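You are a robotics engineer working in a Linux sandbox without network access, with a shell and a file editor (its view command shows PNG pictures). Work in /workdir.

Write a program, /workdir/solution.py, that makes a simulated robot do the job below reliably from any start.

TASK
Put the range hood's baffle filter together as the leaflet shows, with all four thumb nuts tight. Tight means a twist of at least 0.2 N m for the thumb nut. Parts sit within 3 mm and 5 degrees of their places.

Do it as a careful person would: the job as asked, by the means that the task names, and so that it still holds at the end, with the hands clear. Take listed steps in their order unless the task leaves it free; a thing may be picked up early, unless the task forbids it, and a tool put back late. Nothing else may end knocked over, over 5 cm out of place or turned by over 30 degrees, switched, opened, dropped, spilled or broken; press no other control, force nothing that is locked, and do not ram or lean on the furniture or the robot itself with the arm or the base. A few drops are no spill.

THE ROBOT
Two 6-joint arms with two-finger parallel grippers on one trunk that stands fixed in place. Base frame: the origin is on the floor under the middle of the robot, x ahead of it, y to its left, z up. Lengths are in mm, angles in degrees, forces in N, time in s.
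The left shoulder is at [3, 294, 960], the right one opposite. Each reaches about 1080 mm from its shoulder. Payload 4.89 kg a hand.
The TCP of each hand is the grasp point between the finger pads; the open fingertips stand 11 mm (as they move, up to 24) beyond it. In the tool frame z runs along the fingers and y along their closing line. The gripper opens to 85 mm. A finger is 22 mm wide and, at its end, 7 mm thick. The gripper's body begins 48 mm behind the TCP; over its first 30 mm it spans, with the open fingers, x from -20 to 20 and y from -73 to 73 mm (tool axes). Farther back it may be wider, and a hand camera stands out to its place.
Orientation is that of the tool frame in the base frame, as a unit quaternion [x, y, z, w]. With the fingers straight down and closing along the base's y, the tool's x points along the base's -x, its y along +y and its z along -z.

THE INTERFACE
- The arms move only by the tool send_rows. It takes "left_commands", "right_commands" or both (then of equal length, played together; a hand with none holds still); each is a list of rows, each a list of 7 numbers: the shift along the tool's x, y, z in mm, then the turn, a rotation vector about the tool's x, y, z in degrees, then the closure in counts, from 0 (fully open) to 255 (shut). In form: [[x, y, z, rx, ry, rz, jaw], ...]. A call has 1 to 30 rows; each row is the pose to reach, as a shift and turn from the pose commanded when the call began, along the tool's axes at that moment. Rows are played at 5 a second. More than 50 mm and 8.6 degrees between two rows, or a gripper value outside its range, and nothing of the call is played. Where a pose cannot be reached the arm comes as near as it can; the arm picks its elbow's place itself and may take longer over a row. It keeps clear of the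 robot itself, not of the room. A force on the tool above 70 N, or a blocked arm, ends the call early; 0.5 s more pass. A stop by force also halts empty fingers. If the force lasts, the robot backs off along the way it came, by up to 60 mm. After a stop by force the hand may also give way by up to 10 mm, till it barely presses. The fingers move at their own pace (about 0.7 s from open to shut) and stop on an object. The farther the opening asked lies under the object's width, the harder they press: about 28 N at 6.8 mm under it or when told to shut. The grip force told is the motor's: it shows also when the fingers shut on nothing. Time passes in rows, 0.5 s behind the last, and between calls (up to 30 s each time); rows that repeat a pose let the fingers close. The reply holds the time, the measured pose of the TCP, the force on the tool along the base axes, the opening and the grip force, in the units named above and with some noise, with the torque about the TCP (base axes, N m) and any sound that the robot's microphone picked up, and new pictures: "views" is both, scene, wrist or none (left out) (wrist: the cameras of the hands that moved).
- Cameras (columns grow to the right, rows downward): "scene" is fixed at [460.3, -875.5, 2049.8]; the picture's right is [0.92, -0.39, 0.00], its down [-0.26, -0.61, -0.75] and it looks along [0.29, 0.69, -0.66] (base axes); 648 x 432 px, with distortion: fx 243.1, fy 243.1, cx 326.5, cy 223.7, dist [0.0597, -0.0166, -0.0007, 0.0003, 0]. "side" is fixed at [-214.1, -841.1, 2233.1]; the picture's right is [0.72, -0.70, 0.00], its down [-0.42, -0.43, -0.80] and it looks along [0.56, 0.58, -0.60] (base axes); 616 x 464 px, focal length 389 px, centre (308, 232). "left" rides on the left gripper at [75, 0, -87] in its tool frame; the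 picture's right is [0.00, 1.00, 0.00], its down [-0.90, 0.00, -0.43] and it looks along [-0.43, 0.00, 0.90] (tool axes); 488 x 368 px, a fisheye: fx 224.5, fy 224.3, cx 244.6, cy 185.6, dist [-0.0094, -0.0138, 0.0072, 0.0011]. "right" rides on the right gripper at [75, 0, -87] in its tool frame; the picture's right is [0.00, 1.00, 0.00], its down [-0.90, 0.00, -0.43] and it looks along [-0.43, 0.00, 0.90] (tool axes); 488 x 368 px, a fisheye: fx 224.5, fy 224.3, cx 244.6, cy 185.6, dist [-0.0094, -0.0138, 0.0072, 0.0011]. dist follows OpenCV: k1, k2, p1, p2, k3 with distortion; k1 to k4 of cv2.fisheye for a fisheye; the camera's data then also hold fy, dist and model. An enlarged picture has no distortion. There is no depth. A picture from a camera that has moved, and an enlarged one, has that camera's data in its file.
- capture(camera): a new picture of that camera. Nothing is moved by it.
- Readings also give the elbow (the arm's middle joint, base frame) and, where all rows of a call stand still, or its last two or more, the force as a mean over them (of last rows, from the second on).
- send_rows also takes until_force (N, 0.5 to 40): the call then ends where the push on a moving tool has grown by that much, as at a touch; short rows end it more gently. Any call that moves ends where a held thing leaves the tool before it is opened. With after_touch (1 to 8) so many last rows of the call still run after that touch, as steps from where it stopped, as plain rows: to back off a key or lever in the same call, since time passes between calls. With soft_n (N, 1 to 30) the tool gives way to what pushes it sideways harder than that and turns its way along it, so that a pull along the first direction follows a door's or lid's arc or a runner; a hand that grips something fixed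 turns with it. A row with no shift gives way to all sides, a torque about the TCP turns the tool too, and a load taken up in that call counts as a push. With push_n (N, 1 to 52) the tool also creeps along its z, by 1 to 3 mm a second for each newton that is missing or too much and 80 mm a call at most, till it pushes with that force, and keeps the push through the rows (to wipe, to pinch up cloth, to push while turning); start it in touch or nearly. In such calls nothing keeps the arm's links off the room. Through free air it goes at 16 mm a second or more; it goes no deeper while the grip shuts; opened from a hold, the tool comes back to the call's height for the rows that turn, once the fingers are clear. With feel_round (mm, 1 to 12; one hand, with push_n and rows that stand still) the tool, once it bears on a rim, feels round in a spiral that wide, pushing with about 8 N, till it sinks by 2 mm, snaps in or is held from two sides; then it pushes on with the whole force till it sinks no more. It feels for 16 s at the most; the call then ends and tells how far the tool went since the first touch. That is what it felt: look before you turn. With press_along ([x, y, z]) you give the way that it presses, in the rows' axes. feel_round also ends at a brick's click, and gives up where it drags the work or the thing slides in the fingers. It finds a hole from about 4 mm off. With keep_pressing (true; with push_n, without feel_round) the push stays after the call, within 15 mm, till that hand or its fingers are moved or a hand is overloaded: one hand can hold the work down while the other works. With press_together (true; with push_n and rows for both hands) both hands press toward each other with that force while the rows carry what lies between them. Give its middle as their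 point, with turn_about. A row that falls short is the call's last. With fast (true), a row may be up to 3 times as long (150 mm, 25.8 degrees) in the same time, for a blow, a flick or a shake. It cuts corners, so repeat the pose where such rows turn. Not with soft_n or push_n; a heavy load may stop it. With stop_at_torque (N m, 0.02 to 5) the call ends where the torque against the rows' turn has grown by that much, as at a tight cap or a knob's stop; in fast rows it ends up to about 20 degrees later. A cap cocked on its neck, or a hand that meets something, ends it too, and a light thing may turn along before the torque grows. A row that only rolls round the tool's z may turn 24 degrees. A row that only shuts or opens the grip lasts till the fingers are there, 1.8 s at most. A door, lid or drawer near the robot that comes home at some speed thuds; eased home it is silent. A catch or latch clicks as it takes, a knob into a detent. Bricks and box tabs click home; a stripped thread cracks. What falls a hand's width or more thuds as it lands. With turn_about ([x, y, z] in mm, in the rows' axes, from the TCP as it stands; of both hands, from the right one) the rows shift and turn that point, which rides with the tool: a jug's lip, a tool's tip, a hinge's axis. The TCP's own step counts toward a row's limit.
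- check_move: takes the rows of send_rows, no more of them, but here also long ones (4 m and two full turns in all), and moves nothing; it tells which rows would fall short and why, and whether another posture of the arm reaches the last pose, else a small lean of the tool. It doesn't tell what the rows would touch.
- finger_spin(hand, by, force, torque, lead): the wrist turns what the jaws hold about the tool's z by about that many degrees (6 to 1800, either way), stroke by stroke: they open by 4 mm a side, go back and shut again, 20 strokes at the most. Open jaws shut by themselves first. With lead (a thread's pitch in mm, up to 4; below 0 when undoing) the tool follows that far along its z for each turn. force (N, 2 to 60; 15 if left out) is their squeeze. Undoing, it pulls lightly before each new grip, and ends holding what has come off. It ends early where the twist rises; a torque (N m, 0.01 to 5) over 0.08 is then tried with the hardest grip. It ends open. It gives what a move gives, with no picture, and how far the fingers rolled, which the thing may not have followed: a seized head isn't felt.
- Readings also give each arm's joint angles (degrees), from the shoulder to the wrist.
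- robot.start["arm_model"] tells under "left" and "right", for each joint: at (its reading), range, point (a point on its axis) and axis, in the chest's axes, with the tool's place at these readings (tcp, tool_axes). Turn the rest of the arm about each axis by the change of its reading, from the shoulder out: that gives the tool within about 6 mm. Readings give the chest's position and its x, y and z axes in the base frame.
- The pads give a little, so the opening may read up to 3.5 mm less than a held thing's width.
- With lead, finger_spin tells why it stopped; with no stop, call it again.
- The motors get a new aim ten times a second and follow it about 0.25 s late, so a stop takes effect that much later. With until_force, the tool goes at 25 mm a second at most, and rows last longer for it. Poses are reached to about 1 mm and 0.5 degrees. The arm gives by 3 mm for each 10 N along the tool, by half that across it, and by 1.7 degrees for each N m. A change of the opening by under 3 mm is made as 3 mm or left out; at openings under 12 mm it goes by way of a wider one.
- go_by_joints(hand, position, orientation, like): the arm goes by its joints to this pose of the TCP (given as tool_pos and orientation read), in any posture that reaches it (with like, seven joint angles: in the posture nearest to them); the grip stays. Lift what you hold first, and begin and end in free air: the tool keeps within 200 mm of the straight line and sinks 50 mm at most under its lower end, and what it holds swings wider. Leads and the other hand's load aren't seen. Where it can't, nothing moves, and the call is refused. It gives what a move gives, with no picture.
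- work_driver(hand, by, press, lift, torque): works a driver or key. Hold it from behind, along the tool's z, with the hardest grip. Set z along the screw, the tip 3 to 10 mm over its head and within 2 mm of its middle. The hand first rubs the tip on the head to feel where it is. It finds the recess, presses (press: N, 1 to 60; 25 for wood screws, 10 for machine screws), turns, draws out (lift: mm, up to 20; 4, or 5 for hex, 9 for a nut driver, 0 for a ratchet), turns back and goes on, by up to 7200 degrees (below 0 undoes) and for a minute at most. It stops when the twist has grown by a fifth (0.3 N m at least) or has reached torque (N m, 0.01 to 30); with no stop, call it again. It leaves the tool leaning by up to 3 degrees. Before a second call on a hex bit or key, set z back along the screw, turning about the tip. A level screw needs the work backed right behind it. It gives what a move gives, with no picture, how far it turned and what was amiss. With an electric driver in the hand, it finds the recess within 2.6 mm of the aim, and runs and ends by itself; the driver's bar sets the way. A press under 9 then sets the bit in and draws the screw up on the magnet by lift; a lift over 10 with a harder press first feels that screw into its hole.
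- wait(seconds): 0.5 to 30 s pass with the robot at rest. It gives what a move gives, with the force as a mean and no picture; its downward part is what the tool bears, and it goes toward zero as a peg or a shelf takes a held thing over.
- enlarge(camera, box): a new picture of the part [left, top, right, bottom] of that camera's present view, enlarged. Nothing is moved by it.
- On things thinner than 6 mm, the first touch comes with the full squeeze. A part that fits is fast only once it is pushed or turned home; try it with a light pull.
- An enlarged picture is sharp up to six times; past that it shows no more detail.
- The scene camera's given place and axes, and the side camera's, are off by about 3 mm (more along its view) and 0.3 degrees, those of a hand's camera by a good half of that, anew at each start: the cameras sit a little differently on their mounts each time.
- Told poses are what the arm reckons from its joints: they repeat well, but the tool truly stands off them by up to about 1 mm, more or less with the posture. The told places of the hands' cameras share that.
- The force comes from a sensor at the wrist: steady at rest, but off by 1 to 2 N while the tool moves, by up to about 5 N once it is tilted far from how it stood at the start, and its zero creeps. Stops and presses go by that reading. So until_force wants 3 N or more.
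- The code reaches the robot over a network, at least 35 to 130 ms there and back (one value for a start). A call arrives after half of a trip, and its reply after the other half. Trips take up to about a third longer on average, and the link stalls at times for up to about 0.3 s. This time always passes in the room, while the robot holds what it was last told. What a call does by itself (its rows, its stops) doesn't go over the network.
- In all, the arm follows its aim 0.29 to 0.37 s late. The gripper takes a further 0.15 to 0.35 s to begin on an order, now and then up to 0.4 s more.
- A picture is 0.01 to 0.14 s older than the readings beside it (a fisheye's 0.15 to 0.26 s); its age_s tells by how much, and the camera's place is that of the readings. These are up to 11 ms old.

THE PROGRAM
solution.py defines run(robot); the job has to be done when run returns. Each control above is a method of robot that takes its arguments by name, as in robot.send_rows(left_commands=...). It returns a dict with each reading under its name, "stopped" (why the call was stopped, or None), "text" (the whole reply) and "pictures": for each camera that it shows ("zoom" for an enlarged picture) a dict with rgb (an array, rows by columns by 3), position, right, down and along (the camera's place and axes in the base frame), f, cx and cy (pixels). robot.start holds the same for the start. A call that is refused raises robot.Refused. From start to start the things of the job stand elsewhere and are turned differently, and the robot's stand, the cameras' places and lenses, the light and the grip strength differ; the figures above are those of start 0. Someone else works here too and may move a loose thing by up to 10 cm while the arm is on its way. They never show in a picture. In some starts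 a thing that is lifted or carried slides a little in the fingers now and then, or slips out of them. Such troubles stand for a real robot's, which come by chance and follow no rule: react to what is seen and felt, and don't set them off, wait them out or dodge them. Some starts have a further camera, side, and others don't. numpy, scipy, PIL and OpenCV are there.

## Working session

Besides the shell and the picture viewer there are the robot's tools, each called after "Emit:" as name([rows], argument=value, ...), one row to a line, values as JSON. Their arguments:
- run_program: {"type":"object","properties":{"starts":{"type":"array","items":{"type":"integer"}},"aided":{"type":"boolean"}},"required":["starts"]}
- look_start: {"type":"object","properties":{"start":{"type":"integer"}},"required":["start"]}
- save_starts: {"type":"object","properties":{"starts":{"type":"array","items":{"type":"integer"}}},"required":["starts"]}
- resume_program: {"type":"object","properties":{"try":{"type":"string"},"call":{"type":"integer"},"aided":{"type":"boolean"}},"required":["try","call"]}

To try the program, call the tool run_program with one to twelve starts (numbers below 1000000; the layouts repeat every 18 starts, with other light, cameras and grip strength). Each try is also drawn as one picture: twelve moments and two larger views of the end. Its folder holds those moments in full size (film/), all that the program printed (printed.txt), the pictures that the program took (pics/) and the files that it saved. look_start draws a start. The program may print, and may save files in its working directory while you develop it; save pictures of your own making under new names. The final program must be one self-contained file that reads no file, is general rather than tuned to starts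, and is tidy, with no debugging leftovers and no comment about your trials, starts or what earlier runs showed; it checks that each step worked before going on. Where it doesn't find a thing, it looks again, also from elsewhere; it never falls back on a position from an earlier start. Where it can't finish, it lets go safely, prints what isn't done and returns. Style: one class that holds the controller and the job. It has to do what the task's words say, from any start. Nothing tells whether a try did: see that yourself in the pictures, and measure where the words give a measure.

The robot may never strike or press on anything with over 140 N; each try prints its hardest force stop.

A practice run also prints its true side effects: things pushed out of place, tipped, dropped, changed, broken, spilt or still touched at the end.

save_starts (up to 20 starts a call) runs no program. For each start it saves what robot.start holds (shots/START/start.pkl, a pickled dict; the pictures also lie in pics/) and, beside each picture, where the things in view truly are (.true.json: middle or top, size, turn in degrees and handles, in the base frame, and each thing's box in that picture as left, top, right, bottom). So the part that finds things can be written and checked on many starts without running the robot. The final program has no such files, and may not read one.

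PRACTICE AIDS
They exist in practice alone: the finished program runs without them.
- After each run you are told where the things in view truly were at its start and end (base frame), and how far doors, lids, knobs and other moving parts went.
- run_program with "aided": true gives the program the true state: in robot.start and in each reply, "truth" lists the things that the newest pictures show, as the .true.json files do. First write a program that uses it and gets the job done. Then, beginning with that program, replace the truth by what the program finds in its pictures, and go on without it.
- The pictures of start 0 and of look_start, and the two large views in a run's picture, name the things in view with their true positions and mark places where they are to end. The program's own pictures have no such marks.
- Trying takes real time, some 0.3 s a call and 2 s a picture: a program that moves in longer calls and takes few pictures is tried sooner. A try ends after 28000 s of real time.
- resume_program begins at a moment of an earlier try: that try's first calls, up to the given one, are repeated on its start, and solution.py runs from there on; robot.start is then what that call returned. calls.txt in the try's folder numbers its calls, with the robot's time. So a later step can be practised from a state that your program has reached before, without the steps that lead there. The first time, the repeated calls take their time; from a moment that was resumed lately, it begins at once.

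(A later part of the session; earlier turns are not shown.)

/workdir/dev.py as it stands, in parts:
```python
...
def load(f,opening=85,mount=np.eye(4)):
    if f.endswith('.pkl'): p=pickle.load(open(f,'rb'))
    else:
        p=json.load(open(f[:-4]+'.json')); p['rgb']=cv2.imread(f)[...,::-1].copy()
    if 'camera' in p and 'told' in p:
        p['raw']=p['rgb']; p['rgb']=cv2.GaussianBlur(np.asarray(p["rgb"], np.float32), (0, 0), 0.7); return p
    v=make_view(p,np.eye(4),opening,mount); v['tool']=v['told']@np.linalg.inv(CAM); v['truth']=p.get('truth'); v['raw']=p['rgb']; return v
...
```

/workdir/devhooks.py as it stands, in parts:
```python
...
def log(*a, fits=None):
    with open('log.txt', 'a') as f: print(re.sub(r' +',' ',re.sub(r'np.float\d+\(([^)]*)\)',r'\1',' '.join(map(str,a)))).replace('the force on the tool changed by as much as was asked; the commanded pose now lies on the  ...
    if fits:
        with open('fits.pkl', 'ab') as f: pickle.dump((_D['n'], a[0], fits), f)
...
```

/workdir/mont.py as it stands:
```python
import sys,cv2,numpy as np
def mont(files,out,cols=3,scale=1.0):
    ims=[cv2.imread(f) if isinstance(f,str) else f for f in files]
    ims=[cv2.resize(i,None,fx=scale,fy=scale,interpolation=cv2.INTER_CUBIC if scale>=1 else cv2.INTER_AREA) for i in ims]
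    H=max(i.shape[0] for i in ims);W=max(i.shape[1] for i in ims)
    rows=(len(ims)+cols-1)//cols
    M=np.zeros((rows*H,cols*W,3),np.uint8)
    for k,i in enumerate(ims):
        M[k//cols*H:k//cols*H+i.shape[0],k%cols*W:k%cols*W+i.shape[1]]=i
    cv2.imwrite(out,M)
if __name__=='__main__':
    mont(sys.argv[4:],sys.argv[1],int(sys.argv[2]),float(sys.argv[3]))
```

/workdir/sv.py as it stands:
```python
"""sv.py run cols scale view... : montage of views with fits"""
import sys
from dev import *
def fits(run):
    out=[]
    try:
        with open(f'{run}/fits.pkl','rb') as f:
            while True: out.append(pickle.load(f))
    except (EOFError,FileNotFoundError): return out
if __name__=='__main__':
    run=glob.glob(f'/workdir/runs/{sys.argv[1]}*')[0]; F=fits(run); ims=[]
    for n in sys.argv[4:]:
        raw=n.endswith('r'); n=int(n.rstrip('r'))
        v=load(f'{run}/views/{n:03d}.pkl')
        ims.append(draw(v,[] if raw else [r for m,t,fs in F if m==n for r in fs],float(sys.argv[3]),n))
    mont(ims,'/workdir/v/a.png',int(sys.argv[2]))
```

```bash
cd /workdir && python3 sm.py 024 && tail -60 runs/024_start13/log.txt | cut -c1-220
```

```text
024_start0 |0 p i-0 |1 p u0.23 <nograsp@19> p i3 |2 p i3 |3 p i4 |4 Sr p i4 |5 p i-0 |6 p d(0.56 2.4,-1.5) i1 |7 p i3 |8 p d(0.57 2.8,-1.7) i1 |9 p i0 |10 p i1 |11 PULL p i6 |12 p i6 |13 p i6 |14 p i6 |15 t 1282.4 views 119
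024_start6 |0 p i-0 |1 p i3 |2 p i3 |3 p i3 |4 Sl p i3 |5 p i-0 |6 p i4 |7 p i3 |8 p i3 |9 p u0.08 <nograsp@78> p i0 |10 PULL p i0 |11 PULL p i6 |12 p i6 |13 p i6 |14 p i6 |15 t 1351.7 views 122
024_start13 |0 p i2 |1 p u0.15 <nograsp@19> p i4 |2 p STOP@30 <recover@30> p i3 |3 p d(0.51 1.3,-0.5) i3 |4 Sr p STOP@50 <recover@50> TROUBLE@51 p i3 |5 p i-0 |6 p i2 |7 p i2 |8 p i3 |9 p d(0.72 -0.1,-1.3) i-0 |10 p d(0.73 -0.1,-2.7) i-2 |11 PULL t 699.1 views 112
 view 102
 frame outline 0.75 0.3 [ 842.41 -188.88 739.78 0.04 -0.12 6.5 ]
 seen nut 0.59 0.53 0.48 [ 884.21 -519.09 737.35 0. 0. 0.08]
 frame 0.24 [-10.78 -6.2 0.33 -0.01 0.01 -5.67]
 move right [ 780. -480. 1000. -0. 5.] miss [-1.35 -0.5 0.62 -0.01 0.07 -0.34] F [-0.3, -0.8, 0.2] T [0.14, -0.05, -0.01] w 84.8 0.2 None 724.9 
 view 103
 frame outline 0.7 0.31 [ 842.52 -187.47 738.25 -0.04 -0.02 6.6 ]
 seen nut 0.92 0.66 0.53 [ 636.81 -506.77 738.97 -0. 0.01 0. ]
 seen nut 0.84 0.6 0.48 [ 817. -563.33 737.55 -0. -0. 0.11]
 seen nut 0.77 0.58 0.39 [ 882.66 -518.21 737.25 -0. 0. 0.11]
 seen nut 0.72 0.5 0.26 [ 944.23 -595.39 736.82 0. 0. 0.12]
 seen nut 0.36 0.3 0.3 [ 879.68 -717.42 738.09 0.01 0. 0.07]
 move right [ 900. -480. 960. -0. 15.] miss [-0.51 -0.1 1.17 0.03 0.41 0.23] F [-0.9, -0.6, -0.3] T [0.1, -0.14, 0.01] w 84.8 0.0 None 729.6 
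 view 104
 frame outline 0.57 0.3 [ 842.06 -186.43 737.26 0.03 0.01 7.18]
 seen nut 0.93 0.6 0.71 [ 817.08 -562.49 739.03 -0.01 -0. -0.01]
 seen nut 0.91 0.61 0.47 [ 882.21 -517.85 738.43 -0. -0.01 0.05]
 seen nut 0.91 0.59 0.47 [ 944.56 -595.43 736.89 0. 0. 0.11]
 seen nut 0.46 0.32 0.12 [ 788.29 -716.43 739.35 -0. -0. 0.06]
 seen nut 0.36 0.33 0.01 [ 880.51 -714.43 738.9 0.01 0. 0.01]
 move right [ 780. -180. 1000. -0. 5.] miss [-0.18 -0.7 0.22 -0.01 -0.04 -0.23] F [-0.5, -0.8, 0.3] T [0.11, -0.09, -0.02] w 84.8 0.0 None 735.5 
 view 105
 frame outline 0.94 0.32 [ 842.17 -189.07 738.83 0. -0.04 6.46]
 seen nut 0.73 0.56 0.58 [ 638.45 -507.07 738.02 0. -0. 0.06]
 seen nut 0.57 0.51 0.58 [ 818.85 -563.9 737.55 0. 0. 0.08]
 seen nut 0.51 0.47 0.49 [ 884.29 -520.16 736.92 0.01 0. 0.12]
 seen nut 0.48 0.4 0.39 [ 945.84 -596.64 737.29 0.01 0. 0.09]
 move right [730. 100. 980. 10. 8.] miss [ 0.37 -0.13 -0.46 0.01 -0.06 -0.01] F [-0.3, -0.4, 0.7] T [0.07, -0.05, -0.01] w 84.8 0.0 None 740.9 
 view 106
 frame outline 0.82 0.29 [ 843.01 -188.82 739.89 0.21 -0.1 6.93]
 move right [850. 120. 910. 20. 22.] miss [ 0.01 -0.38 -0.33 0.02 -0.13 -0.08] F [-1.0, -0.4, 0.3] T [0.07, -0.12, -0.05] w 84.8 0.1 None 745.5 
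 view 107
 frame outline 0.54 0.14 [823.89 328.24 738.67 0.01 0. -90.4 ]
 move right [640. 120. 980. -0. 0.] miss [-0.3 0.1 -0.6 -0. 0.11 -0.23] F [-0.1, -0.1, 0.9] T [0.02, -0.04, 0.0] w 84.8 0.0 None 750.0 
 view 108
 frame outline 0.55 0.15 [679.82 372.13 739.59 -0.03 -0.05 0.17]
 move right [ 640. -100. 980. -0. 0.] miss [ 0.2 0. -0.2 -0. 0.11 -0.23] F [-0.5, 0.0, 0.5] T [-0.01, -0.09, 0.0] w 84.8 0.1 None 755.1 
 view 109
 frame outline 0.53 0.32 [ 844.66 -188.78 740.08 0.02 -0.19 7.15]
 seen nut 0.47 0.47 0.5 [ 638.62 -507.75 737.38 0.01 0. 0.08]
 move right [ 640. -350. 980. -0. 0.] miss [ 0.8 0.1 0. -0. 0.11 -0.23] F [-0.1, 0.0, 0.4] T [0.01, -0.02, -0.01] w 84.8 0.1 None 760.3 
 view 110
 frame outline 0.65 0.34 [ 842.05 -188.26 740.75 -0.09 -0.07 7. ]
 seen nut 0.87 0.58 0.59 [ 637.35 -507.32 737.22 -0. -0. 0.1 ]
 seen nut 0.42 0.48 0.44 [ 817.95 -562.7 738.38 0. 0. 0.04]
 move right [ 640. -600. 980. -0. 0.] miss [ 1.6 -0.1 0.7 0. 0.11 0.34] F [-0.6, -0.3, 0.7] T [0.06, -0.11, 0.0] w 84.8 0.0 None 765.1 
 view 111
 seen nut 0.85 0.59 0.59 [ 636.83 -505.75 737.59 0. -0. 0.1 ]
 seen nut 0.76 0.55 0.4 [ 818.57 -562. 737.05 -0. 0. 0.11]
 seen nut 0.64 0.48 0.36 [ 884.99 -516.49 736.75 -0. 0.01 0.13]
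 seen nut 0.6 0.29 0.01 [ 663.5 -1021.98 739.4 -0. 0. 0.02]
 seen nut 0.59 0.49 0.35 [ 946.12 -593.76 737.26 0. 0.01 0.09]
 move right [ 850. -300. 960. -0. 12.] miss [ 0.06 -0.3 0.29 -0.19 0.18 0.37] F [-0.9, -0.3, 0.3] T [0.04, -0.12, -0.01] w 84.8 0.0 None 770.8 
 view 112
 frame outline 0.9 0.32 [ 839.26 -188.95 740.11 -0.09 -0.2 7.06]
 seen nut 0.83 0.6 0.63 [ 817.96 -563.83 737.67 0. 0. 0.07]
 seen nut 0.81 0.58 0.55 [ 883.88 -519.73 736.79 0. 0. 0.11]
 seen nut 0.71 0.55 0.49 [ 945.29 -596.48 736.99 0.01 0. 0.09]
 move right [ 850. -300.1 959.9 -0.1 11.9] miss [ 0. -0.11 0.01 0.23 0.13 0.11] F [-1.2, -0.4, -0.2] T [0.06, -0.18, 0.0] w 84.8 0.0 None 774.2 
 move right [ 520. -480. 1030. -0. 0.] miss [ 0.6 -0.1 0.9 -0.34 -0.46 0. ] F [-0.2, -0.1, 0.2] T [0.03, -0.06, 0.0] w 84.8 0.1 None 777.7 
```

View /workdir/runs/024_start6/film.png

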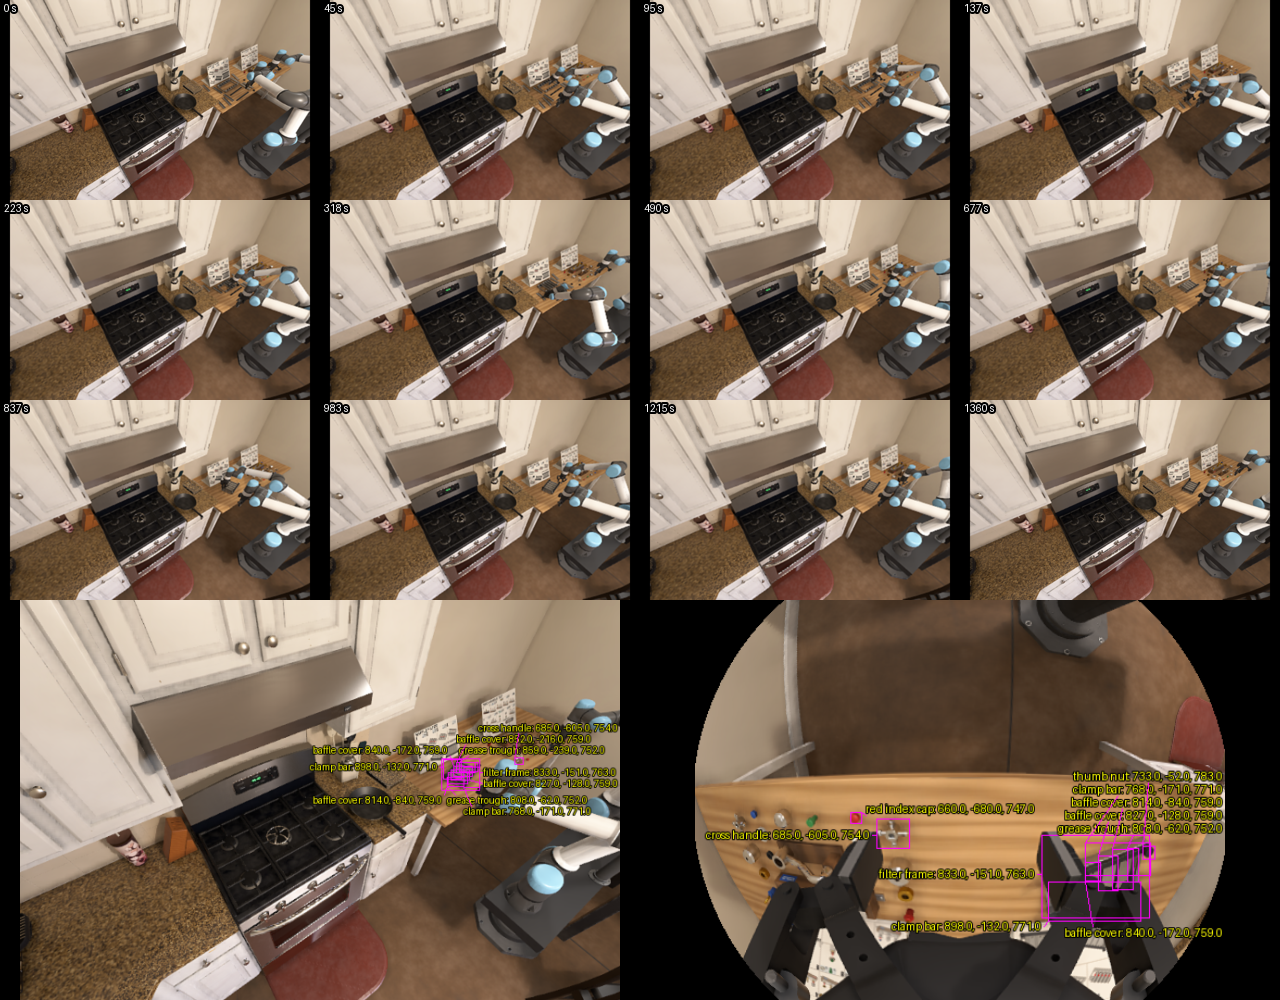

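```bash
cd /workdir && grep -n -B14 -A3 "nograsp" runs/024_start0/log.txt runs/024_start13/log.txt runs/024_start6/log.txt -h | grep -v "seen" | cut -c1-200; echo; grep -n -A14 "^pull" runs/024_start13/log.txt | cut -c1-220
```

```text
134- frame 0.65 [-0.41 -0.45 0.05 0.05 0.04 -0.26]
135-CHECKPOINT 1 clock 117.2 [('nut', 643, -545, 0.93), ('nut', 783, -719, 0.43), ('nut', 948, -512, 0.94), ('nut', 956, -596, 0.93), ('nut', 881, -716, 0.47), ('bar', 620, -184, 0.99), ('cover', 693,
136- move right [709.1 61.9 865.4 -2.1 0. ] miss [-0.42 0.5 0.84 0.11 -0. -0.04] F [0.0, 0.1, 0.2] T [-0.02, 0.0, 0.02] w 84.7 0.0 None 122.3 
137- view 18
141-pick trough seat [-0. 0. 28.9 -0. 0. ] 0.3 [708.57 61.67 740.44 0. 0. -2.04]
142- move right [708.6 61.7 824.3 -2. 0. ] miss [-0.1 0.93 0.54 0.12 0.11 0.02] F [0.4, 0.4, 0.2] T [-0.04, 0.06, 0.02] w 44.8 0.0 None 126.1 
143- move right [708.6 61.7 791.3 -2. 0. ] miss [-0.33 0.14 0.24 0.11 -0. 0.02] F [-0.1, 0.0, 0.3] T [0.0, -0.01, 0.01] w 44.8 0.0 None 127.8 
144- view 19
145- under 0.23 0.13 [-5.7 0.96 -0.42 0. 0.01 -0.68]
146:NOTE nograsp
147- move right [708.7 61.7 791.3 -2. 0. ] miss [-0.13 0.09 0.17 0.11 -0. 0.02] F [-0.1, 0.3, 0.3] T [-0.03, -0.02, 0.01] w 44.8 0.0 None 129.2 
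148- move right [708.7 61.7 865.4 -2.1 0. ] miss [ 0.01 0.16 0.64 0.11 -0. 0.01] F [0.1, 0.6, -0.4] T [-0.09, 0.03, -0.01] w 44.8 0.1 None 130.3 
149- move right [857.5 -0.9 865.4 7.7 0. ] miss [-0.14 -0.34 -0.06 0.1 0.24 0.26] F [-0.4, 0.1, -0.1] T [-0.02, -0.05, 0.01] w 84.7 0.1 None 133.5 
--
133- frame 0.57 [-0.33 -0.32 -0.12 0.03 0.02 -0.08]
134-CHECKPOINT 1 clock 117.1 [('nut', 639, -504, 0.89), ('nut', 818, -560, 0.91), ('nut', 883, -516, 0.9), ('cover', 693, -373, 0.99), ('cover', 901, -439, 0.98), ('cover', 697, -517, 0.91), ('trough'
135- move right [736.9 118. 864.2 -0.9 0. ] miss [ 0.17 0.07 1.74 0.34 -0.23 0.09] F [-0.1, -0.1, -0.1] T [0.03, 0.02, 0.01] w 85.2 0.0 None 122.6 
136- view 18
139-pick trough seat [-0. 0. 28.9 -0. 0. ] 0.1 [736.32 115.67 739.24 0. 0. -1.01]
140- move right [736.3 115.7 823.1 -1. 0. ] miss [ 0.53 0.22 0.34 -0.23 0. 0.02] F [0.3, 0.0, 0.6] T [0.03, 0.05, 0.0] w 44.0 0.0 None 125.8 
141- move right [736.3 115.7 790.1 -1. 0. ] miss [ 0.63 0.42 0.44 -0.23 0. 0.02] F [0.1, -0.2, 0.4] T [0.02, 0.03, 0.0] w 44.0 0.1 None 127.5 
142- view 19
143- under 0.15 0.17 [ 0.98 5.01 1.15 0. -0.01 1.91]
144:NOTE nograsp
145- move right [736.1 115.8 790. -1. -0. ] miss [ 0.14 0.2 1.01 0.34 -0.12 0.01] F [0.0, 0.5, 0.0] T [-0.05, 0.02, 0.0] w 44.0 0.1 None 128.9 
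146- move right [736.1 115.9 864.2 -1. 0. ] miss [-0.01 -0.06 0.54 0.34 -0.2 0.01] F [0.1, -0.3, -0.2] T [0.05, 0.02, 0.01] w 44.0 0.0 None 130.0 
147- move right [714.3 116.1 864.2 -1. 0. ] miss [ 0.13 0.04 0.34 -0.11 0. 0.02] F [0.6, 0.0, 0.0] T [0.01, 0.08, -0.01] w 85.2 0.0 None 132.0 
--
588- view 76
591- frame 0.65 [ 0.09 -0.07 0.15 -0.01 -0.06 -0. ]
592-CHECKPOINT 9 clock 580.7 [('bar', 623, -136, 0.98), ('nut', 699, -448, 1.0), ('nut', 629, -527, 0.98), ('nut', 605, -355, 0.94), ('nut', 886, -663, 0.52), ('bar', 735, -150, 0.95), ('nut', 820, -4
593- move right [ 738.1 -195.7 864.7 94.1 0. ] miss [-0.52 0.2 0.54 0.17 -0.32 0.18] F [0.0, -0.2, 0.7] T [0.03, 0.01, -0.01] w 85.2 0.0 None 586.7 
594- view 77
597-pick bar seat [-46. 0. 25.7 -0. 0. ] 9.4 [ 735.23 -150.25 739.74 0. 0. -85.91]
598- move right [ 738.5 -196.1 820.5 94.1 0. ] miss [-0.41 -0.31 0.19 -0.08 0.08 0.21] F [0.1, -0.6, -0.4] T [0.1, 0.01, 0.0] w 24.5 0.1 None 589.8 
599- move right [ 738.5 -196.1 787.5 94.1 0. ] miss [ 0.26 0.14 0.69 -0.08 0.08 0.21] F [1.0, -1.0, -0.3] T [0.15, 0.13, 0.0] w 24.5 0.0 None 591.5 
600- view 78
601- under 0.08 0.05 [ 1.72 6.01 0.69 0. -0. -2.65]
602:NOTE nograsp
603- move right [ 738.5 -196.2 787.3 94. -0. ] miss [ 0.18 0.1 0.38 -0.08 0.05 0.14] F [0.6, -0.9, 0.1] T [0.13, 0.09, 0.0] w 24.5 0.2 None 593.0 
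604- move right [ 738.5 -196.3 864.7 94. -0. ] miss [-0.17 0.05 0.14 0.24 0.05 -0.47] F [-0.3, -0.6, 0.1] T [0.08, -0.03, -0.02] w 24.5 0.0 None 594.1 
605- move right [ 625. -182.4 864.7 92.4 0. ] miss [ 0.18 -0.08 -0.16 0.16 0. -0.34] F [-0.2, -0.3, -0.5] T [0.04, -0.03, -0.01] w 85.2 0.0 None 596.6 

722:pull (38.0, 8, 20) [ 845.63 -181.13 739.24 0. 0. 16.73]
723- move right [ 788. -129. 832. 86.7 0. ] miss [ 0.3 -0. -0.41 -0. -0.16 0.13] F [-0.4, -0.4, 0.8] T [0.09, -0.07, 0.0] w 22.4 0.0 None 704.4 
724- move right [ 788. -129. 792. 86.7 0. ] miss [ 0.6 -0.02 -0.31 0.08 -0.08 0.13] F [-0.4, -0.3, 0.6] T [0.06, -0.07, 0.01] w 22.4 0.1 None 707.9 
725- move right [ 788. -129.2 792.1 86.7 0. ] miss [ 0.49 -0.52 -0.42 -0.08 -0.05 0.01] F [3.5, 0.3, 0.6] T [0.14, -0.16, -0.08] w 16.0 19.2 None 709.6 
726- move right [ 767.3 -156.6 792. 106.7 0. ] miss [-0.9 -0.31 -0.51 0.05 -0.32 1.13] F [0.6, 2.9, 0.5] T [0.17, 0.06, -0.78] w 19.2 28.0 None 712.7 
727- move right [ 767.3 -156.4 792.1 106.4 0.1] miss [ 0.43 0.1 0.04 0.14 0.28 -0.7 ] F [-0.3, -0.3, 0.0] T [0.04, -0.05, -0.02] w 22.4 0.0 None 714.0 
728- move right [ 767.3 -156.5 832.1 106.6 0. ] miss [ 0.08 0.11 -0.07 0.14 0.2 -0.49] F [-0.4, -0.2, 0.2] T [0.04, -0.07, -0.02] w 22.4 0.0 None 715.6 
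729- move right [ 825.6 -181.1 879.2 16.7 0. ] miss [ 0.17 -0.13 0.34 0.06 0.36 -0.18] F [0.2, -0.3, 0.4] T [0.03, 0.01, -0.02] w 84.8 0.1 None 719.9 
730- view 102
731- frame outline 0.75 0.3 [ 842.41 -188.88 739.78 0.04 -0.12 6.5 ]
732- seen nut 0.59 0.53 0.48 [ 884.21 -519.09 737.35 0. 0. 0.08]
733- frame 0.24 [-10.78 -6.2 0.33 -0.01 0.01 -5.67]
734- move right [ 780. -480. 1000. -0. 5.] miss [-1.35 -0.5 0.62 -0.01 0.07 -0.34] F [-0.3, -0.8, 0.2] T [0.14, -0.05, -0.01] w 84.8 0.2 None 724.9 
735- view 103
736- frame outline 0.7 0.31 [ 842.52 -187.47 738.25 -0.04 -0.02 6.6 ]
```

```bash
cd /workdir && grep -n -B4 -A22 "NOTE recover" runs/024_start13/log.txt | grep -v " seen" | cut -c1-260
```

```text
214- move right [866.7 40.1 768.9 -20.8 6. ] miss [-0.07 -0.09 -0.18 -0.17 -0.01 0.11] F [0.3, -0.5, 1.0] T [0.12, 0.08, -0.02] w 36.0 30.0 None 197.1 
215- view 30
216- under 0.59 0.75 [ 0.11 0.1 0.62 0. -0.09 -0.04]
217- move right [863.2 38.1 833.1 -20.8 6. ] miss [ 0.23 0.38 0.68 0.41 -0. -0.06] F [0.0, -0.6, -0.2] T [0.09, 0.01, 0.0] w 27.6 0.1 stopped in row 7 (right hand): the held thing left the tool; the commanded pose is now the measured one 199.0 
218:NOTE recover
219- move right [856.3 34.5 864.2 -20.8 6. ] miss [ 0.02 0.04 -0.46 -0.04 0.08 0.09] F [0.2, -0.2, 0.0] T [0.04, 0.03, -0.02] w 28.0 0.1 None 200.1 
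220- move right [869.2 21.6 924.2 -0. 8. ] miss [ 0.12 -0.2 0.43 -0.1 0.32 0.24] F [-0.3, 0.0, -0.2] T [0.03, -0.01, 0.0] w 85.2 0.1 None 202.2 
221- view 31
224- move right [840.6 30.3 864.2 -9.8 0. ] miss [-0.49 0.35 0.54 0.32 -0.26 0.03] F [0.0, -0.6, 0.6] T [0.1, 0.02, 0.01] w 85.2 0.1 None 206.8 
225- view 32
228-pick trough seat [-22. 0. 28.9 -0. 0. ] 4.7 [870.49 31.53 739.24 0. 0. -9.7 ]
229- move right [847.1 34.2 823.1 -9.7 0. ] miss [ 0.35 -0.2 -0.26 -0.12 -0.1 0.17] F [0.4, 0.1, 0.6] T [0.0, 0.06, 0.02] w 44.0 0.0 None 210.1 
230- move right [848.8 35.2 790.1 -9.7 0. ] miss [ 0.41 -0.01 -0.26 -0.12 -0.1 0.17] F [0.0, 0.1, 0.6] T [0.01, 0.01, 0.01] w 44.0 0.1 None 211.8 
231- view 33
232- under 0.6 0.66 [ 0.67 0.09 -0.31 0.01 0.1 -0.01]
233- move right [848.8 35.2 768.1 -9.7 0. ] miss [-0.21 -0.1 0.04 -0.11 0.01 -0.29] F [0.2, -0.3, 0.2] T [0.07, 0.04, 0.02] w 44.0 0.0 None 213.5 
234- move right [848.9 35.2 768.1 -9.6 -0. ] miss [-0.15 -0.07 -0.17 -0.11 0.01 -0.21] F [0.0, -0.1, 0.6] T [0.04, -0.02, 0.01] w 36.0 28.9 None 216.0 
235- view 34
236- under 0.57 0.65 [ 0.21 0.34 0.53 0.01 -0.01 0.13]
237- move right [845.4 33.2 832.3 -9.5 -0. ] miss [ 0.28 0.19 0.2 -0.11 0. -0.14] F [0.3, 0.2, -0.3] T [0.0, 0.05, -0.01] w 36.0 28.9 None 218.2 
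238- view 35
239- slid 0.54 0.73 [-0.06 -0.12 -0.1 ] believed [[0.9861, 0.1662, -0.0, 866.9549], [-0.1662, 0.9861, -0.0, 30.1327], [-0.0, 0.0, 1.0, 803.0418]]
240- move right [ 834.7 -177.8 832.3 -3.7 -0. ] miss [ 0.13 0.05 -0.4 0.34 -0.02 0.18] F [-0.1, -0.2, -0.1] T [0.04, 0.01, 0.01] w 36.0 29.0 None 221.1 
--
350- move right [793.2 98.7 831.8 -15.3 -0. ] miss [ 0.08 0.32 0.6 0.34 -0.06 0.07] F [0.2, -0.3, -0.4] T [0.07, 0.03, -0.01] w 36.0 29.2 None 340.3 
351- view 50
352- slid 0.58 0.65 [ 0.27 -0.11 0.15] believed [[0.9646, 0.2637, -0.0, 792.7983], [-0.2637, 0.9646, -0.0, 99.1823], [-0.0, -0.0, 1.0, 802.6418]]
353- move right [861.5 -87.1 831.8 -3.8 0. ] miss [ 48.99 102.86 0.26 -0.45 0.29 6.67] F [0.3, 0.0, 0.3] T [0.03, 0.06, 0.01] w 26.0 0.3 stopped in row 5 (right hand): the held thing left the tool; the commanded pose is now the measured one 341.7 
354:NOTE recover
355- move right [819.4 18.8 864.2 -10.4 -0.3] miss [ 0.2 -0.55 0.84 0.11 -0.28 0.11] F [0.0, -0.1, -0.1] T [0.03, 0.0, 0.0] w 28.0 0.1 None 342.6 
356- move right [818.9 19.4 924.2 -0. 8. ] miss [ 0.08 -0.16 -0.88 0.11 -0.15 -0.12] F [-0.1, 0.1, -0.1] T [0.0, -0.02, -0.01] w 85.2 0.0 None 344.5 
357- view 51
360-TROUBLE
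361- move right [ 835.2 -178.8 879.2 -3.7 0. ] miss [-0.1 -0.52 0.64 -0. 0. -0.1 ] F [-0.1, -0.5, 1.0] T [0.1, -0.02, 0.02] w 85.2 0.1 None 349.8 
362- view 52
368- frame 0.57 [-0.27 -0.15 -0.01 0.02 0.05 0.01]
369- move right [800.2 70.7 864.2 -13.3 0. ] miss [ 0.31 0.42 -0.16 0.14 0.21 -0.18] F [0.4, -0.1, 0.6] T [0.04, 0.04, 0.0] w 85.2 0.1 None 355.0 
370- view 53
372-pick trough seat [-0. 0. 28.9 -0. 0. ] 0.5 [801.73 74.51 739.24 0. 0. -13.56]
373- move right [801.7 74.5 823.1 -13.6 0. ] miss [ 0.19 -0.16 -0.26 0.14 0.21 0.1 ] F [0.0, 0.0, 0.5] T [0.02, -0.02, 0.01] w 44.0 0.0 None 358.1 
374- move right [801.7 74.5 790.1 -13.6 0. ] miss [-0. -0.11 -0.16 0.13 0.1 0.1 ] F [0.4, -0.1, 0.6] T [0.04, 0.07, 0.0] w 44.0 0.0 None 359.8 
375- view 54
376- under 0.62 0.66 [-0.33 -0.23 0.76 -0. -0.04 -0.13]
```

```bash
cd /workdir && python3 - <<'EOF'
import pickle,numpy as np
v=pickle.load(open('runs/024_start0/views/019.pkl','rb'))
print(v['truth'][:2])
for r,ns,k in (('0',(18,19),'trough'),('13',(18,19),'trough'),('6',(77,78),'bar')):
  for n in ns:
    v=pickle.load(open(f'runs/024_start{r}/views/{n:03d}.pkl','rb'))
    print(r,n,[(t['middle'][:2]) for t in v['truth'] if k in t['name']])
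EOF
cat an5.py | head -40
```

```text
[{'name': 'filter frame', 'centre': [855.0, -181.0, 763.0], 'size': [268.0, 160.0, 46.0], 'yaw': 94.0, 'tilt': 0, 'foot_top_z': [740.0, 786.0]}, {'name': 'grease trough', 'centre': [862.0, -273.0, 752.0], 'size': [36.0, 150.0, 15.0], 'yaw': -86.0, 'tilt': 0, 'foot_top_z': [745.0, 760.0]}]
import sys,glob,re
from dev import *
from sv import fits
N={len(SHAPES[k]['edges']):k for k in SHAPES}
R=[]
for run in sorted(glob.glob(f'/workdir/runs/{sys.argv[1]}*'),key=lambda r:int(r.split('start')[-1])):
    cache={}
    kinds=[l.split()[1] for l in open(run+'/log.txt') if l.startswith(' seen')]
    seen=[x for x in fits(run) if x[1].strip()=='seen']
    for kind,(n,tag,fs) in zip(kinds,seen):
        f=fs[0]
        if 'points' not in f or f['quality']<.3 or kind=='nut': continue
        if n not in cache: cache={n:pickle.load(open(f'{run}/views/{n:03d}.pkl','rb'))}
        v=cache[n]; T=v['truth']; T=T['things'] if isinstance(T,dict) else T
        t=min(T,key=lambda t:np.linalg.norm(np.array(t['centre'][:2])-f['pose'][:2,3]))
        err=np.linalg.norm(np.array(t['centre'][:2])-f['pose'][:2,3])
        e=SHAPES[kind]['edges'][f['index']]
        half=SHAPES[kind]['size']/2
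        side=np.where(np.abs(e[:,0])>half[0]-.5,np.sign(e[:,0]),2*np.sign(e[:,1]))
        q=[np.average(f['score'][side==s],weights=e[side==s,9]) if (side==s).sum()>=5 else np.nan for s in (-1,1,-2,2)]
        R.append((run.split('start')[-1],n,kind,KIND.get(t['name']),err,f['quality'],*q))
good=np.array([r[5:] for r in R if r[4]<5 and r[2]==r[3]]); print(len(good),'good; percentiles 0.5,2,10,50 of quality, ends, worst end')
print(np.nanpercentile(good,[.5,2,10,50],axis=0).round(2)); print(np.nanpercentile(np.nanmin(good[:,1:3],1),[.5,2,5,10,50]).round(2))
bad=[r for r in R if r[4]>=5 or r[2]!=r[3]]; print(len(bad))
for r in bad[:45]: print(r[:4],np.round(r[4:],2))Traceback (most recent call last):
  File "<stdin>", line 7, in <module>
KeyError: 'middle'
```

```bash
cd /workdir && cat > an6.py <<'EOF'
"""believed against true pose of the held part"""
import sys,glob,re,pickle,numpy as np
np.set_printoptions(suppress=True,linewidth=200)
H={'trough':7.5,'cover':7.5,'bar':4.5,'nut':7.5}
rows=[]
for run in sorted(glob.glob(f'/workdir/runs/{sys.argv[1]}*'),key=lambda r:int(r.split('start')[-1])):
    view=0;kind=None;line=''
    for l in open(run+'/log.txt'):
        w=l.split()
        if not w: continue
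        if w[0]=='view': view=int(w[1])
        if w[0]=='pick':
            kind=w[1]
            if line and len(sys.argv)>2: print(line)
            line=f"{run.split('start')[-1]} {kind}"
        if w[0] in('slid','lined'):
            B=np.array(eval(l[l.index('believed')+9:]))
            T=pickle.load(open(f'{run}/views/{view:03d}.pkl','rb'))['truth']
            if not T: continue
            c=B[:,3]+B[:,2]*H[kind]
            t=min(T,key=lambda t:np.linalg.norm(np.array(t['centre'])-c))
            e=B[:,:3].T@(np.array(t['centre'])-c)
            if np.linalg.norm(e)>15: continue
            if w[0]=='slid':
                s=np.array([float(x) for x in re.search(r'\[(.*?)\]',l).group(1).split()])
                line+=f' v{view} q{w[1]} meas {s.round(1)} true {e.round(1)}'
                rows.append((kind,s,e))
            else: line+=f' | {e.round(1)} t{t["tilt"]}'
    if len(sys.argv)>2: print(line)
for k in H:
    d=np.array([s-e for kk,s,e in rows if kk==k])
    if len(d): print(k,len(d),'mean',d.mean(0).round(2),'sd',d.std(0).round(2),'max',np.abs(d).max(0).round(2))
EOF
python3 an6.py 024 v
python3 - <<'EOF'
import pickle,numpy as np
for r,ns,k in (('0',(18,19),'trough'),('13',(18,19),'trough'),('6',(77,78),'bar')):
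  for n in ns:
    v=pickle.load(open(f'/workdir/runs/024_start{r}/views/{n:03d}.pkl','rb'))
    print(r,n,[(t['centre'][:2]) for t in v['truth'] if k in t['name']])
EOF
```

```text
0 trough v14 q0.62 meas [-0.1  0.  -0.2] true [ 1.3 -0.2 -0.3] | [ 0.1 -0.2 -0.4] t0 | [ 0.4 -0.1 -0. ] t0
0 trough
0 trough v23 q0.55 meas [-0.6  0.3 -0. ] true [-0.   0.2 -0.8] | [ 0.5 -0.4 -0.3] t1 | [ 0.4  0.4 -0.9] t1
0 trough v30 q0.68 meas [-0.  -0.5  0.1] true [-0.4 -0.2 -0.7] | [ 0.4 -0.9 -0.9] t0 | [ 0.6 -0.7 -1. ] t0
0 trough v37 q0.68 meas [-0.2 -0.  -0.1] true [ 0.5 -0.3 -0.8] | [ 1.7 -0.6 -0.7] t0 | [ 1.1 -0.3 -0.8] t0
0 trough v45 q0.58 meas [ 0.2  0.2 -0.2] true [-0.  -0.6 -0.3] | [ 0.3 -0.3 -0.5] t0 | [ 0.3  0.1 -0.8] t0
0 cover v52 q0.69 meas [-0.2  0.   0.3] true [ 1.1 -0.3 -0.1] | [ 0.9 -0.4 -0.2] t0 | [ 1.1 -0.7  0.1] t0
0 cover v59 q0.56 meas [ 2.4  0.  -1.5] true [ 1.3 -0.6 -0.1] | [-1.1  0.4  1. ] t0 | [-1.  -0.4  0.8] t0
0 cover v66 q0.68 meas [-0.2 -0.  -0.4] true [ 0.7 -0.7 -0.1] | [ 0.6 -0.4 -0.3] t0 | [ 0.6 -0.5 -0.3] t0
0 cover v73 q0.57 meas [ 2.8  0.2 -1.7] true [ 0.3 -0.2 -0.8] | [-2.1 -0.8  0.9] t0 | [-2.3 -0.7  1.3] t0
0 bar v80 q0.78 meas [-0.1  0.4 -0.4] true [-0.2  0.1 -0.9] | [-0.1 -0.4 -0.7] t0 | [ 0.  -0.4 -1.1] t0
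0 bar v87 q0.78 meas [-0.2  0.1 -0.8] true [ 0.6 -0.5 -0.7] | [ 0.   0.1 -1.4] t0 | [-0.1 -0.3 -0.9] t0
0 nut v95 q0.67 meas [ 0.3 -0.2 -0.7] true [ 0.1 -0.8 -0.5] | [-0.2 -0.2 -0.6] t1 | [ 0.1 -0.9 -0.9] t1
0 nut v102 q0.71 meas [ 0.6  0.4 -0.7] true [ 0.7  0.2 -0.3] | [ 0.9 -0.8 -0.5] t0 | [ 0.5 -0.6 -0.2] t0
0 nut v109 q0.69 meas [ 0.9  0.3 -1. ] true [ 0.2 -0.5  0.3] | [ 0.3 -0.7 -0.2] t1 | [ 0.4 -0.5 -0.9] t1
0 nut v116 q0.65 meas [ 1.  -0.3 -0.9] true [ 1.  -0.3 -0.1] | [ 0.9 -1.   0.1] t1 | [ 0.1 -0.7 -0.1] t1
6 trough v15 q0.64 meas [0.  0.  0.3] true [0.4 0.1 0.3] | [0.5 0.1 0.8] t0 | [-0.2 -0.3  0.1] t0
6 trough v22 q0.65 meas [-0.2 -0.   0.2] true [-0.2  0.1  0.9] | [-0.3 -0.1  0.4] t0 | [-0.3  0.4  0.3] t0
6 trough v29 q0.68 meas [ 0.6  0.1 -0.4] true [-0.3 -0.2 -0. ] | [ 0.1 -0.   0.6] t0 | [0.  0.1 0.6] t0
6 trough v36 q0.59 meas [ 0.1  0.1 -0.4] true [0.3 0.4 0.2] | [0.2 0.5 0.2] t0 | [-0.1  0.   0.2] t0
6 trough v45 q0.69 meas [-0.1  0.2 -0.4] true [0.4 0.3 0.5] | [ 0.7  0.4 -0.2] t0 | [-0.1  0.9  0.2] t0
6 cover v52 q0.7 meas [ 0.4 -0.1  0.2] true [0.4 0.  1. ] | [0.1 0.5 1.1] t0 | [0.4 0.  0.7] t0
6 cover v59 q0.57 meas [-0.4  0.2  0.3] true [-2.4  0.6  0.3] | [-2.9  0.2  0.3] t0 | [-2. -0. -0.] t0
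6 cover v66 q0.7 meas [0.  0.2 0.1] true [0.4 0.3 0.3] | [0.4 0.2 0.5] t0 | [0.6 0.4 0.9] t0
6 cover v73 q0.69 meas [ 0.3 -0.2 -0.1] true [ 0.8 -0.1  0.6] | [ 0.6 -0.2  0.1] t0 | [0.5 0.  0.7] t0
6 bar
6 bar v82 q0.76 meas [-0.3  0.1 -0.5] true [-0.1  0.4 -0.1] | [0.8 0.6 0.2] t1 | [1.2 0.7 0.6] t0
6 bar v90 q0.79 meas [-0.9 -0.2 -0. ] true [-0.2  0.1 -0. ] | [-0.2  0.2  0.4] t0 | [-0.5  0.1  0.4] t0
6 nut v98 q0.69 meas [ 0.3 -0.1 -0.2] true [ 0.5 -0.2 -0.1] | [ 0.6 -0.1 -0.2] t1 | [ 0.5 -0.2  0.7] t1
6 nut v105 q0.67 meas [ 0.4  0.  -0.2] true [ 0.6 -0.2  0.9] | [ 0.6 -0.  -0. ] t1 | [ 0.5 -0.1  0.4] t1
6 nut v112 q0.67 meas [ 0.1 -0.2 -0.2] true [ 0.2 -1.1  0.9] | [ 0.3 -0.1  0.1] t1 | [-0.4 -0.4  0.6] t1
6 nut v119 q0.7 meas [ 0.2  0.2 -0.8] true [ 0.3 -0.5 -0.1] | [ 0.9 -0.   0.6] t1 | [0.6 0.2 0.6] t1
13 trough v14 q0.56 meas [ 1.  -0.4 -0.6] true [ 1.2 -0.3  0.6] | [ 0.8 -0.3 -1.3] t0 | [ 1.  -0.  -1.2] t0
13 trough
13 trough v24 q0.57 meas [ 1.2 -0.1 -1.2] true [0.3 0.4 0.3] | [0.3 0.4 0.9] t0 | [0.9 0.2 0.3] t0
13 trough
13 trough v35 q0.54 meas [-0.1 -0.1 -0.1] true [-0.9 -0.3  0.5] | [-0.6 -0.   0.9] t1 | [-0.7 -0.7  0.9] t0
13 trough v42 q0.51 meas [ 1.3  0.  -0.5] true [0.2 0.3 1.3] | [0.4 0.  0.7] t1 | [-0.1  0.7  0.7] t0
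13 trough v50 q0.58 meas [ 0.3 -0.1  0.2] true [1.2 0.1 0.9]
13 trough v56 q0.57 meas [ 1.2  0.  -0.9] true [0.7 0.3 0.4] | [0.6 0.  0.8] t0 | [ 0.1 -0.1  1.2] t0
13 cover v63 q0.58 meas [ 0.6 -0.1 -0.2] true [1.3 0.2 0.8] | [ 1.3 -0.3  1. ] t0 | [0.7 0.2 0.8] t0
13 cover v70 q0.62 meas [ 0.2  0.3 -1. ] true [ 1.  -0.1  1.2] | [0.6 0.3 0.7] t0 | [0.5 0.4 1. ] t0
13 cover v77 q0.62 meas [-0.4 -0.2 -0.5] true [ 0.9 -0.1  1.1] | [0.9 0.2 1.3] t0 | [0.9 0.3 0.6] t0
13 cover v84 q0.62 meas [ 0.6 -0.2 -0.6] true [ 0.4 -0.5  0.8] | [1.3 0.1 0.2] t1 | [0.8 0.2 0.5] t0
13 bar v91 q0.72 meas [-0.1 -0.1 -1.3] true [ 0.6 -0.3  0.5] | [ 0.9 -0.4  0.5] t0 | [ 0.9 -0.4  1. ] t0
13 bar v98 q0.73 meas [-0.  -0.  -2.7] true [ 0.5 -0.8  0.5] | [ 0.3 -0.2  3.7] t0 | [-0.  -0.4  3.5] t0
trough 16 mean [-0.01 -0.03 -0.41] sd [0.71 0.3  0.78] max [1.41 0.77 1.78]
cover 12 mean [ 0.03  0.15 -0.79] sd [1.19 0.37 0.7 ] max [2.52 0.73 2.14]
bar 6 mean [-0.46  0.23 -0.85] sd [0.28 0.4  1.27] max [0.71 0.79 3.18]
nut 8 mean [ 0.01  0.47 -0.67] sd [0.26 0.32 0.41] max [0.64 0.9  1.27]
0 18 [[862.0, -273.0], [710.0, 62.0], [720.0, 152.0], [883.0, 4.0], [858.0, 134.0]]
0 19 [[862.0, -273.0], [656.0, 99.0], [720.0, 152.0], [883.0, 4.0], [858.0, 134.0]]
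13 18 [[851.0, -271.0], [889.0, 32.0], [700.0, 199.0], [916.0, 189.0], [737.0, 116.0]]
13 19 [[851.0, -271.0], [889.0, 32.0], [700.0, 199.0], [916.0, 189.0], [672.0, 92.0]]
6 77 [[623.0, -135.0], [735.0, -150.0]]
6 78 [[619.0, -135.0], [650.0, -180.0]]
```

```bash
cd /workdir && cat dev.py | head -60; grep -n -A12 "^pick cover" runs/024_start0/log.txt | grep -E "under|slid|pick|view" | cut -c1-120; grep -n -A12 "^pick cover" runs/024_start6/log.txt | grep -E "under|slid|pick|view" | cut -c1-120;  python3 sv.py 024_start0 2 2 58 59 72 73
```

```text
import pickle,json,glob,numpy as np,cv2
from core import *
from mont import mont
c,s=np.cos(np.radians(25.46)),np.sin(np.radians(25.46))
CAM=pose((75,0,-87),np.array([[0,1,0],[-c,0,-s],[-s,0,c]]).T)
def load(f,opening=85,mount=np.eye(4)):
    if f.endswith('.pkl'): p=pickle.load(open(f,'rb'))
    else:
        p=json.load(open(f[:-4]+'.json')); p['rgb']=cv2.imread(f)[...,::-1].copy()
    if 'camera' in p and 'told' in p:
        p['raw']=p['rgb']; p['rgb']=cv2.GaussianBlur(np.asarray(p["rgb"], np.float32), (0, 0), 0.7); return p
    v=make_view(p,np.eye(4),opening,mount); v['tool']=v['told']@np.linalg.inv(CAM); v['truth']=p.get('truth'); v['raw']=p['rgb']; return v
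def draw(v,fits,scale=2,label=None):
    im=cv2.resize(v['raw'][...,::-1],None,fx=scale,fy=scale,interpolation=cv2.INTER_CUBIC)
    for r in fits:
        if r is None or 'points' not in r: continue
        for q,sc in zip((project(v,apply(r['pose'],r['points']))+.5)*scale-.5,r['score']):
            cv2.circle(im,(int(q[0]*8),int(q[1]*8)),6,(0,255,0) if sc>.2 else (0,0,255),-1,cv2.LINE_AA,3)
    if label: cv2.putText(im,str(label),(5,18),0,.6,(0,255,255),2)
    return im
KIND={'filter frame':'frame','grease trough':'trough','baffle cover':'cover','clamp bar':'bar','thumb nut':'nut'}
def truth(s):
    T={}
    for f in glob.glob(f'/workdir/shots/{s%18}/pics/*.true.json'):
        for t in json.load(open(f))['things']:
            k=KIND[t['name']]; T[(k,tuple(t['centre']))]=(k,level(*t['centre'][:2],740,t['yaw']+(0 if k=='bar' else 90)))
    return list(T.values())
def show(w): return np.round(np.r_[w[:3,3],step_between(level(0,0,0,yaw_of(w)),w)[3:5],yaw_of(w)],2)
np.set_printoptions(suppress=True,linewidth=200)
375:pick cover seat [-0. 0. 28.9 -0. 0. ] 0.5 [ 886.34 -427.46 740.44 0. 0. -5.49]
378- view 50
379- under 0.72 0.72 [ 0.1 0.06 0.6 0. -0.06 0.01]
382- view 51
383- under 0.73 0.73 [ 0.09 0.07 0.58 -0. -0.06 0.13]
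385- view 52
386- slid 0.69 0.68 [-0.19 0.02 0.31] believed [[0.9956, 0.0934, -0.0, 886.9343], [-0.0934, 0.9956, -0.0, -427.5911], [-
431:pick cover seat [-0. 0. 28.9 -0. 0. ] 1.8 [ 736.76 -364. 740.44 0. 0. -0.65]
434- view 57
435- under 0.72 0.68 [ 0.02 0.12 0.51 0. -0.07 -0.01]
438- view 58
439- under 0.73 0.69 [ 0.05 -0.37 0.67 -0. -0.09 0.09]
441- view 59
442- slid 0.56 0.2 [ 2.39 0.04 -1.48] believed [[0.9999, 0.0097, 0.008, 736.671], [-0.0097, 0.9999, -0.004, -364.3533], 
483:pick cover seat [-0. 0. 28.9 -0. 0. ] 0.0 [ 693.39 -427.39 740.44 0. 0. 5.46]
486- view 64
487- under 0.7 0.65 [-0.03 0.1 0.19 0. -0.06 -0.04]
490- view 65
491- under 0.72 0.67 [ 0.37 0.02 0.5 -0. -0.08 0.21]
493- view 66
494- slid 0.68 0.67 [-0.16 -0.01 -0.4 ] believed [[0.9951, -0.0988, 0.0, 693.2576], [0.0988, 0.9951, -0.0, -427.3316], [
537:pick cover seat [-0. 0. 28.9 -0. 0. ] 0.2 [ 784.64 -561.53 740.44 0. 0. 8.64]
540- view 71
541- under 0.71 0.68 [-0.67 -0.02 0.57 -0. -0.06 0.02]
544- view 72
545- under 0.73 0.68 [-0.47 0.09 0.54 -0. -0.08 -0.15]
547- view 73
548- slid 0.57 0.37 [ 2.82 0.24 -1.71] believed [[0.989, -0.1477, -0.0, 784.6665], [0.1477, 0.989, 0.0, -561.8047], [0.0
383:pick cover seat [-0. 0. 28.9 -0. 0. ] 0.9 [ 889.71 -325.4 739.74 0. 0. 2.05]
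386- view 50
387- under 0.75 0.79 [-0.08 0.28 0.74 0. -0.07 0.05]
390- view 51
391- under 0.73 0.75 [ 0.04 0.31 0.72 -0. -0.03 0.14]
393- view 52
394- slid 0.7 0.71 [ 0.43 -0.09 0.17] believed [[0.9993, -0.0382, -0.0019, 889.601], [0.0381, 0.9992, -0.008, -324.9629]
440:pick cover seat [-0. 0. 28.9 -0. 0. ] 1.3 [ 721.78 -325.75 739.74 0. 0. -1.34]
443- view 57
444- under 0.71 0.62 [-0.18 0.32 0.83 0. -0.1 0.07]
447- view 58
448- under 0.56 0.38 [ 2.9 0.19 -0.73 -0. 0.06 0.04]
450- view 59
451- slid 0.57 0.44 [-0.36 0.19 0.33] believed [[0.9997, 0.0227, 0.0, 724.3799], [-0.0227, 0.9997, 0.0, -325.6285], [0.0
495:pick cover seat [-0. 0. 28.9 -0. 0. ] 0.2 [ 716.8 -385. 739.74 0. 0. 4.96]
498- view 64
499- under 0.7 0.66 [ 0.18 0.28 0.27 0. -0.07 0.04]
502- view 65
503- under 0.71 0.77 [-0.16 0.91 0.33 -0. -0.04 0.05]
505- view 66
506- slid 0.7 0.78 [0.01 0.21 0.09] believed [[0.996, -0.0894, 0.0016, 716.6206], [0.0894, 0.996, 0.0081, -384.4392], [-
547:pick cover seat [-0. 0. 28.9 -0. 0. ] 0.9 [ 942.1 -401.1 739.74 0. 0. -16.25]
550- view 71
551- under 0.72 0.72 [-0.09 0.14 0.57 0. -0.05 -0.01]
554- view 72
555- under 0.7 0.78 [-0.06 0.41 0.44 0. -0.04 0.01]
557- view 73
558- slid 0.69 0.73 [ 0.34 -0.24 -0.12] believed [[0.9601, 0.2798, -0.0, 942.2594], [-0.2798, 0.9601, -0.0, -400.6915], 
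```

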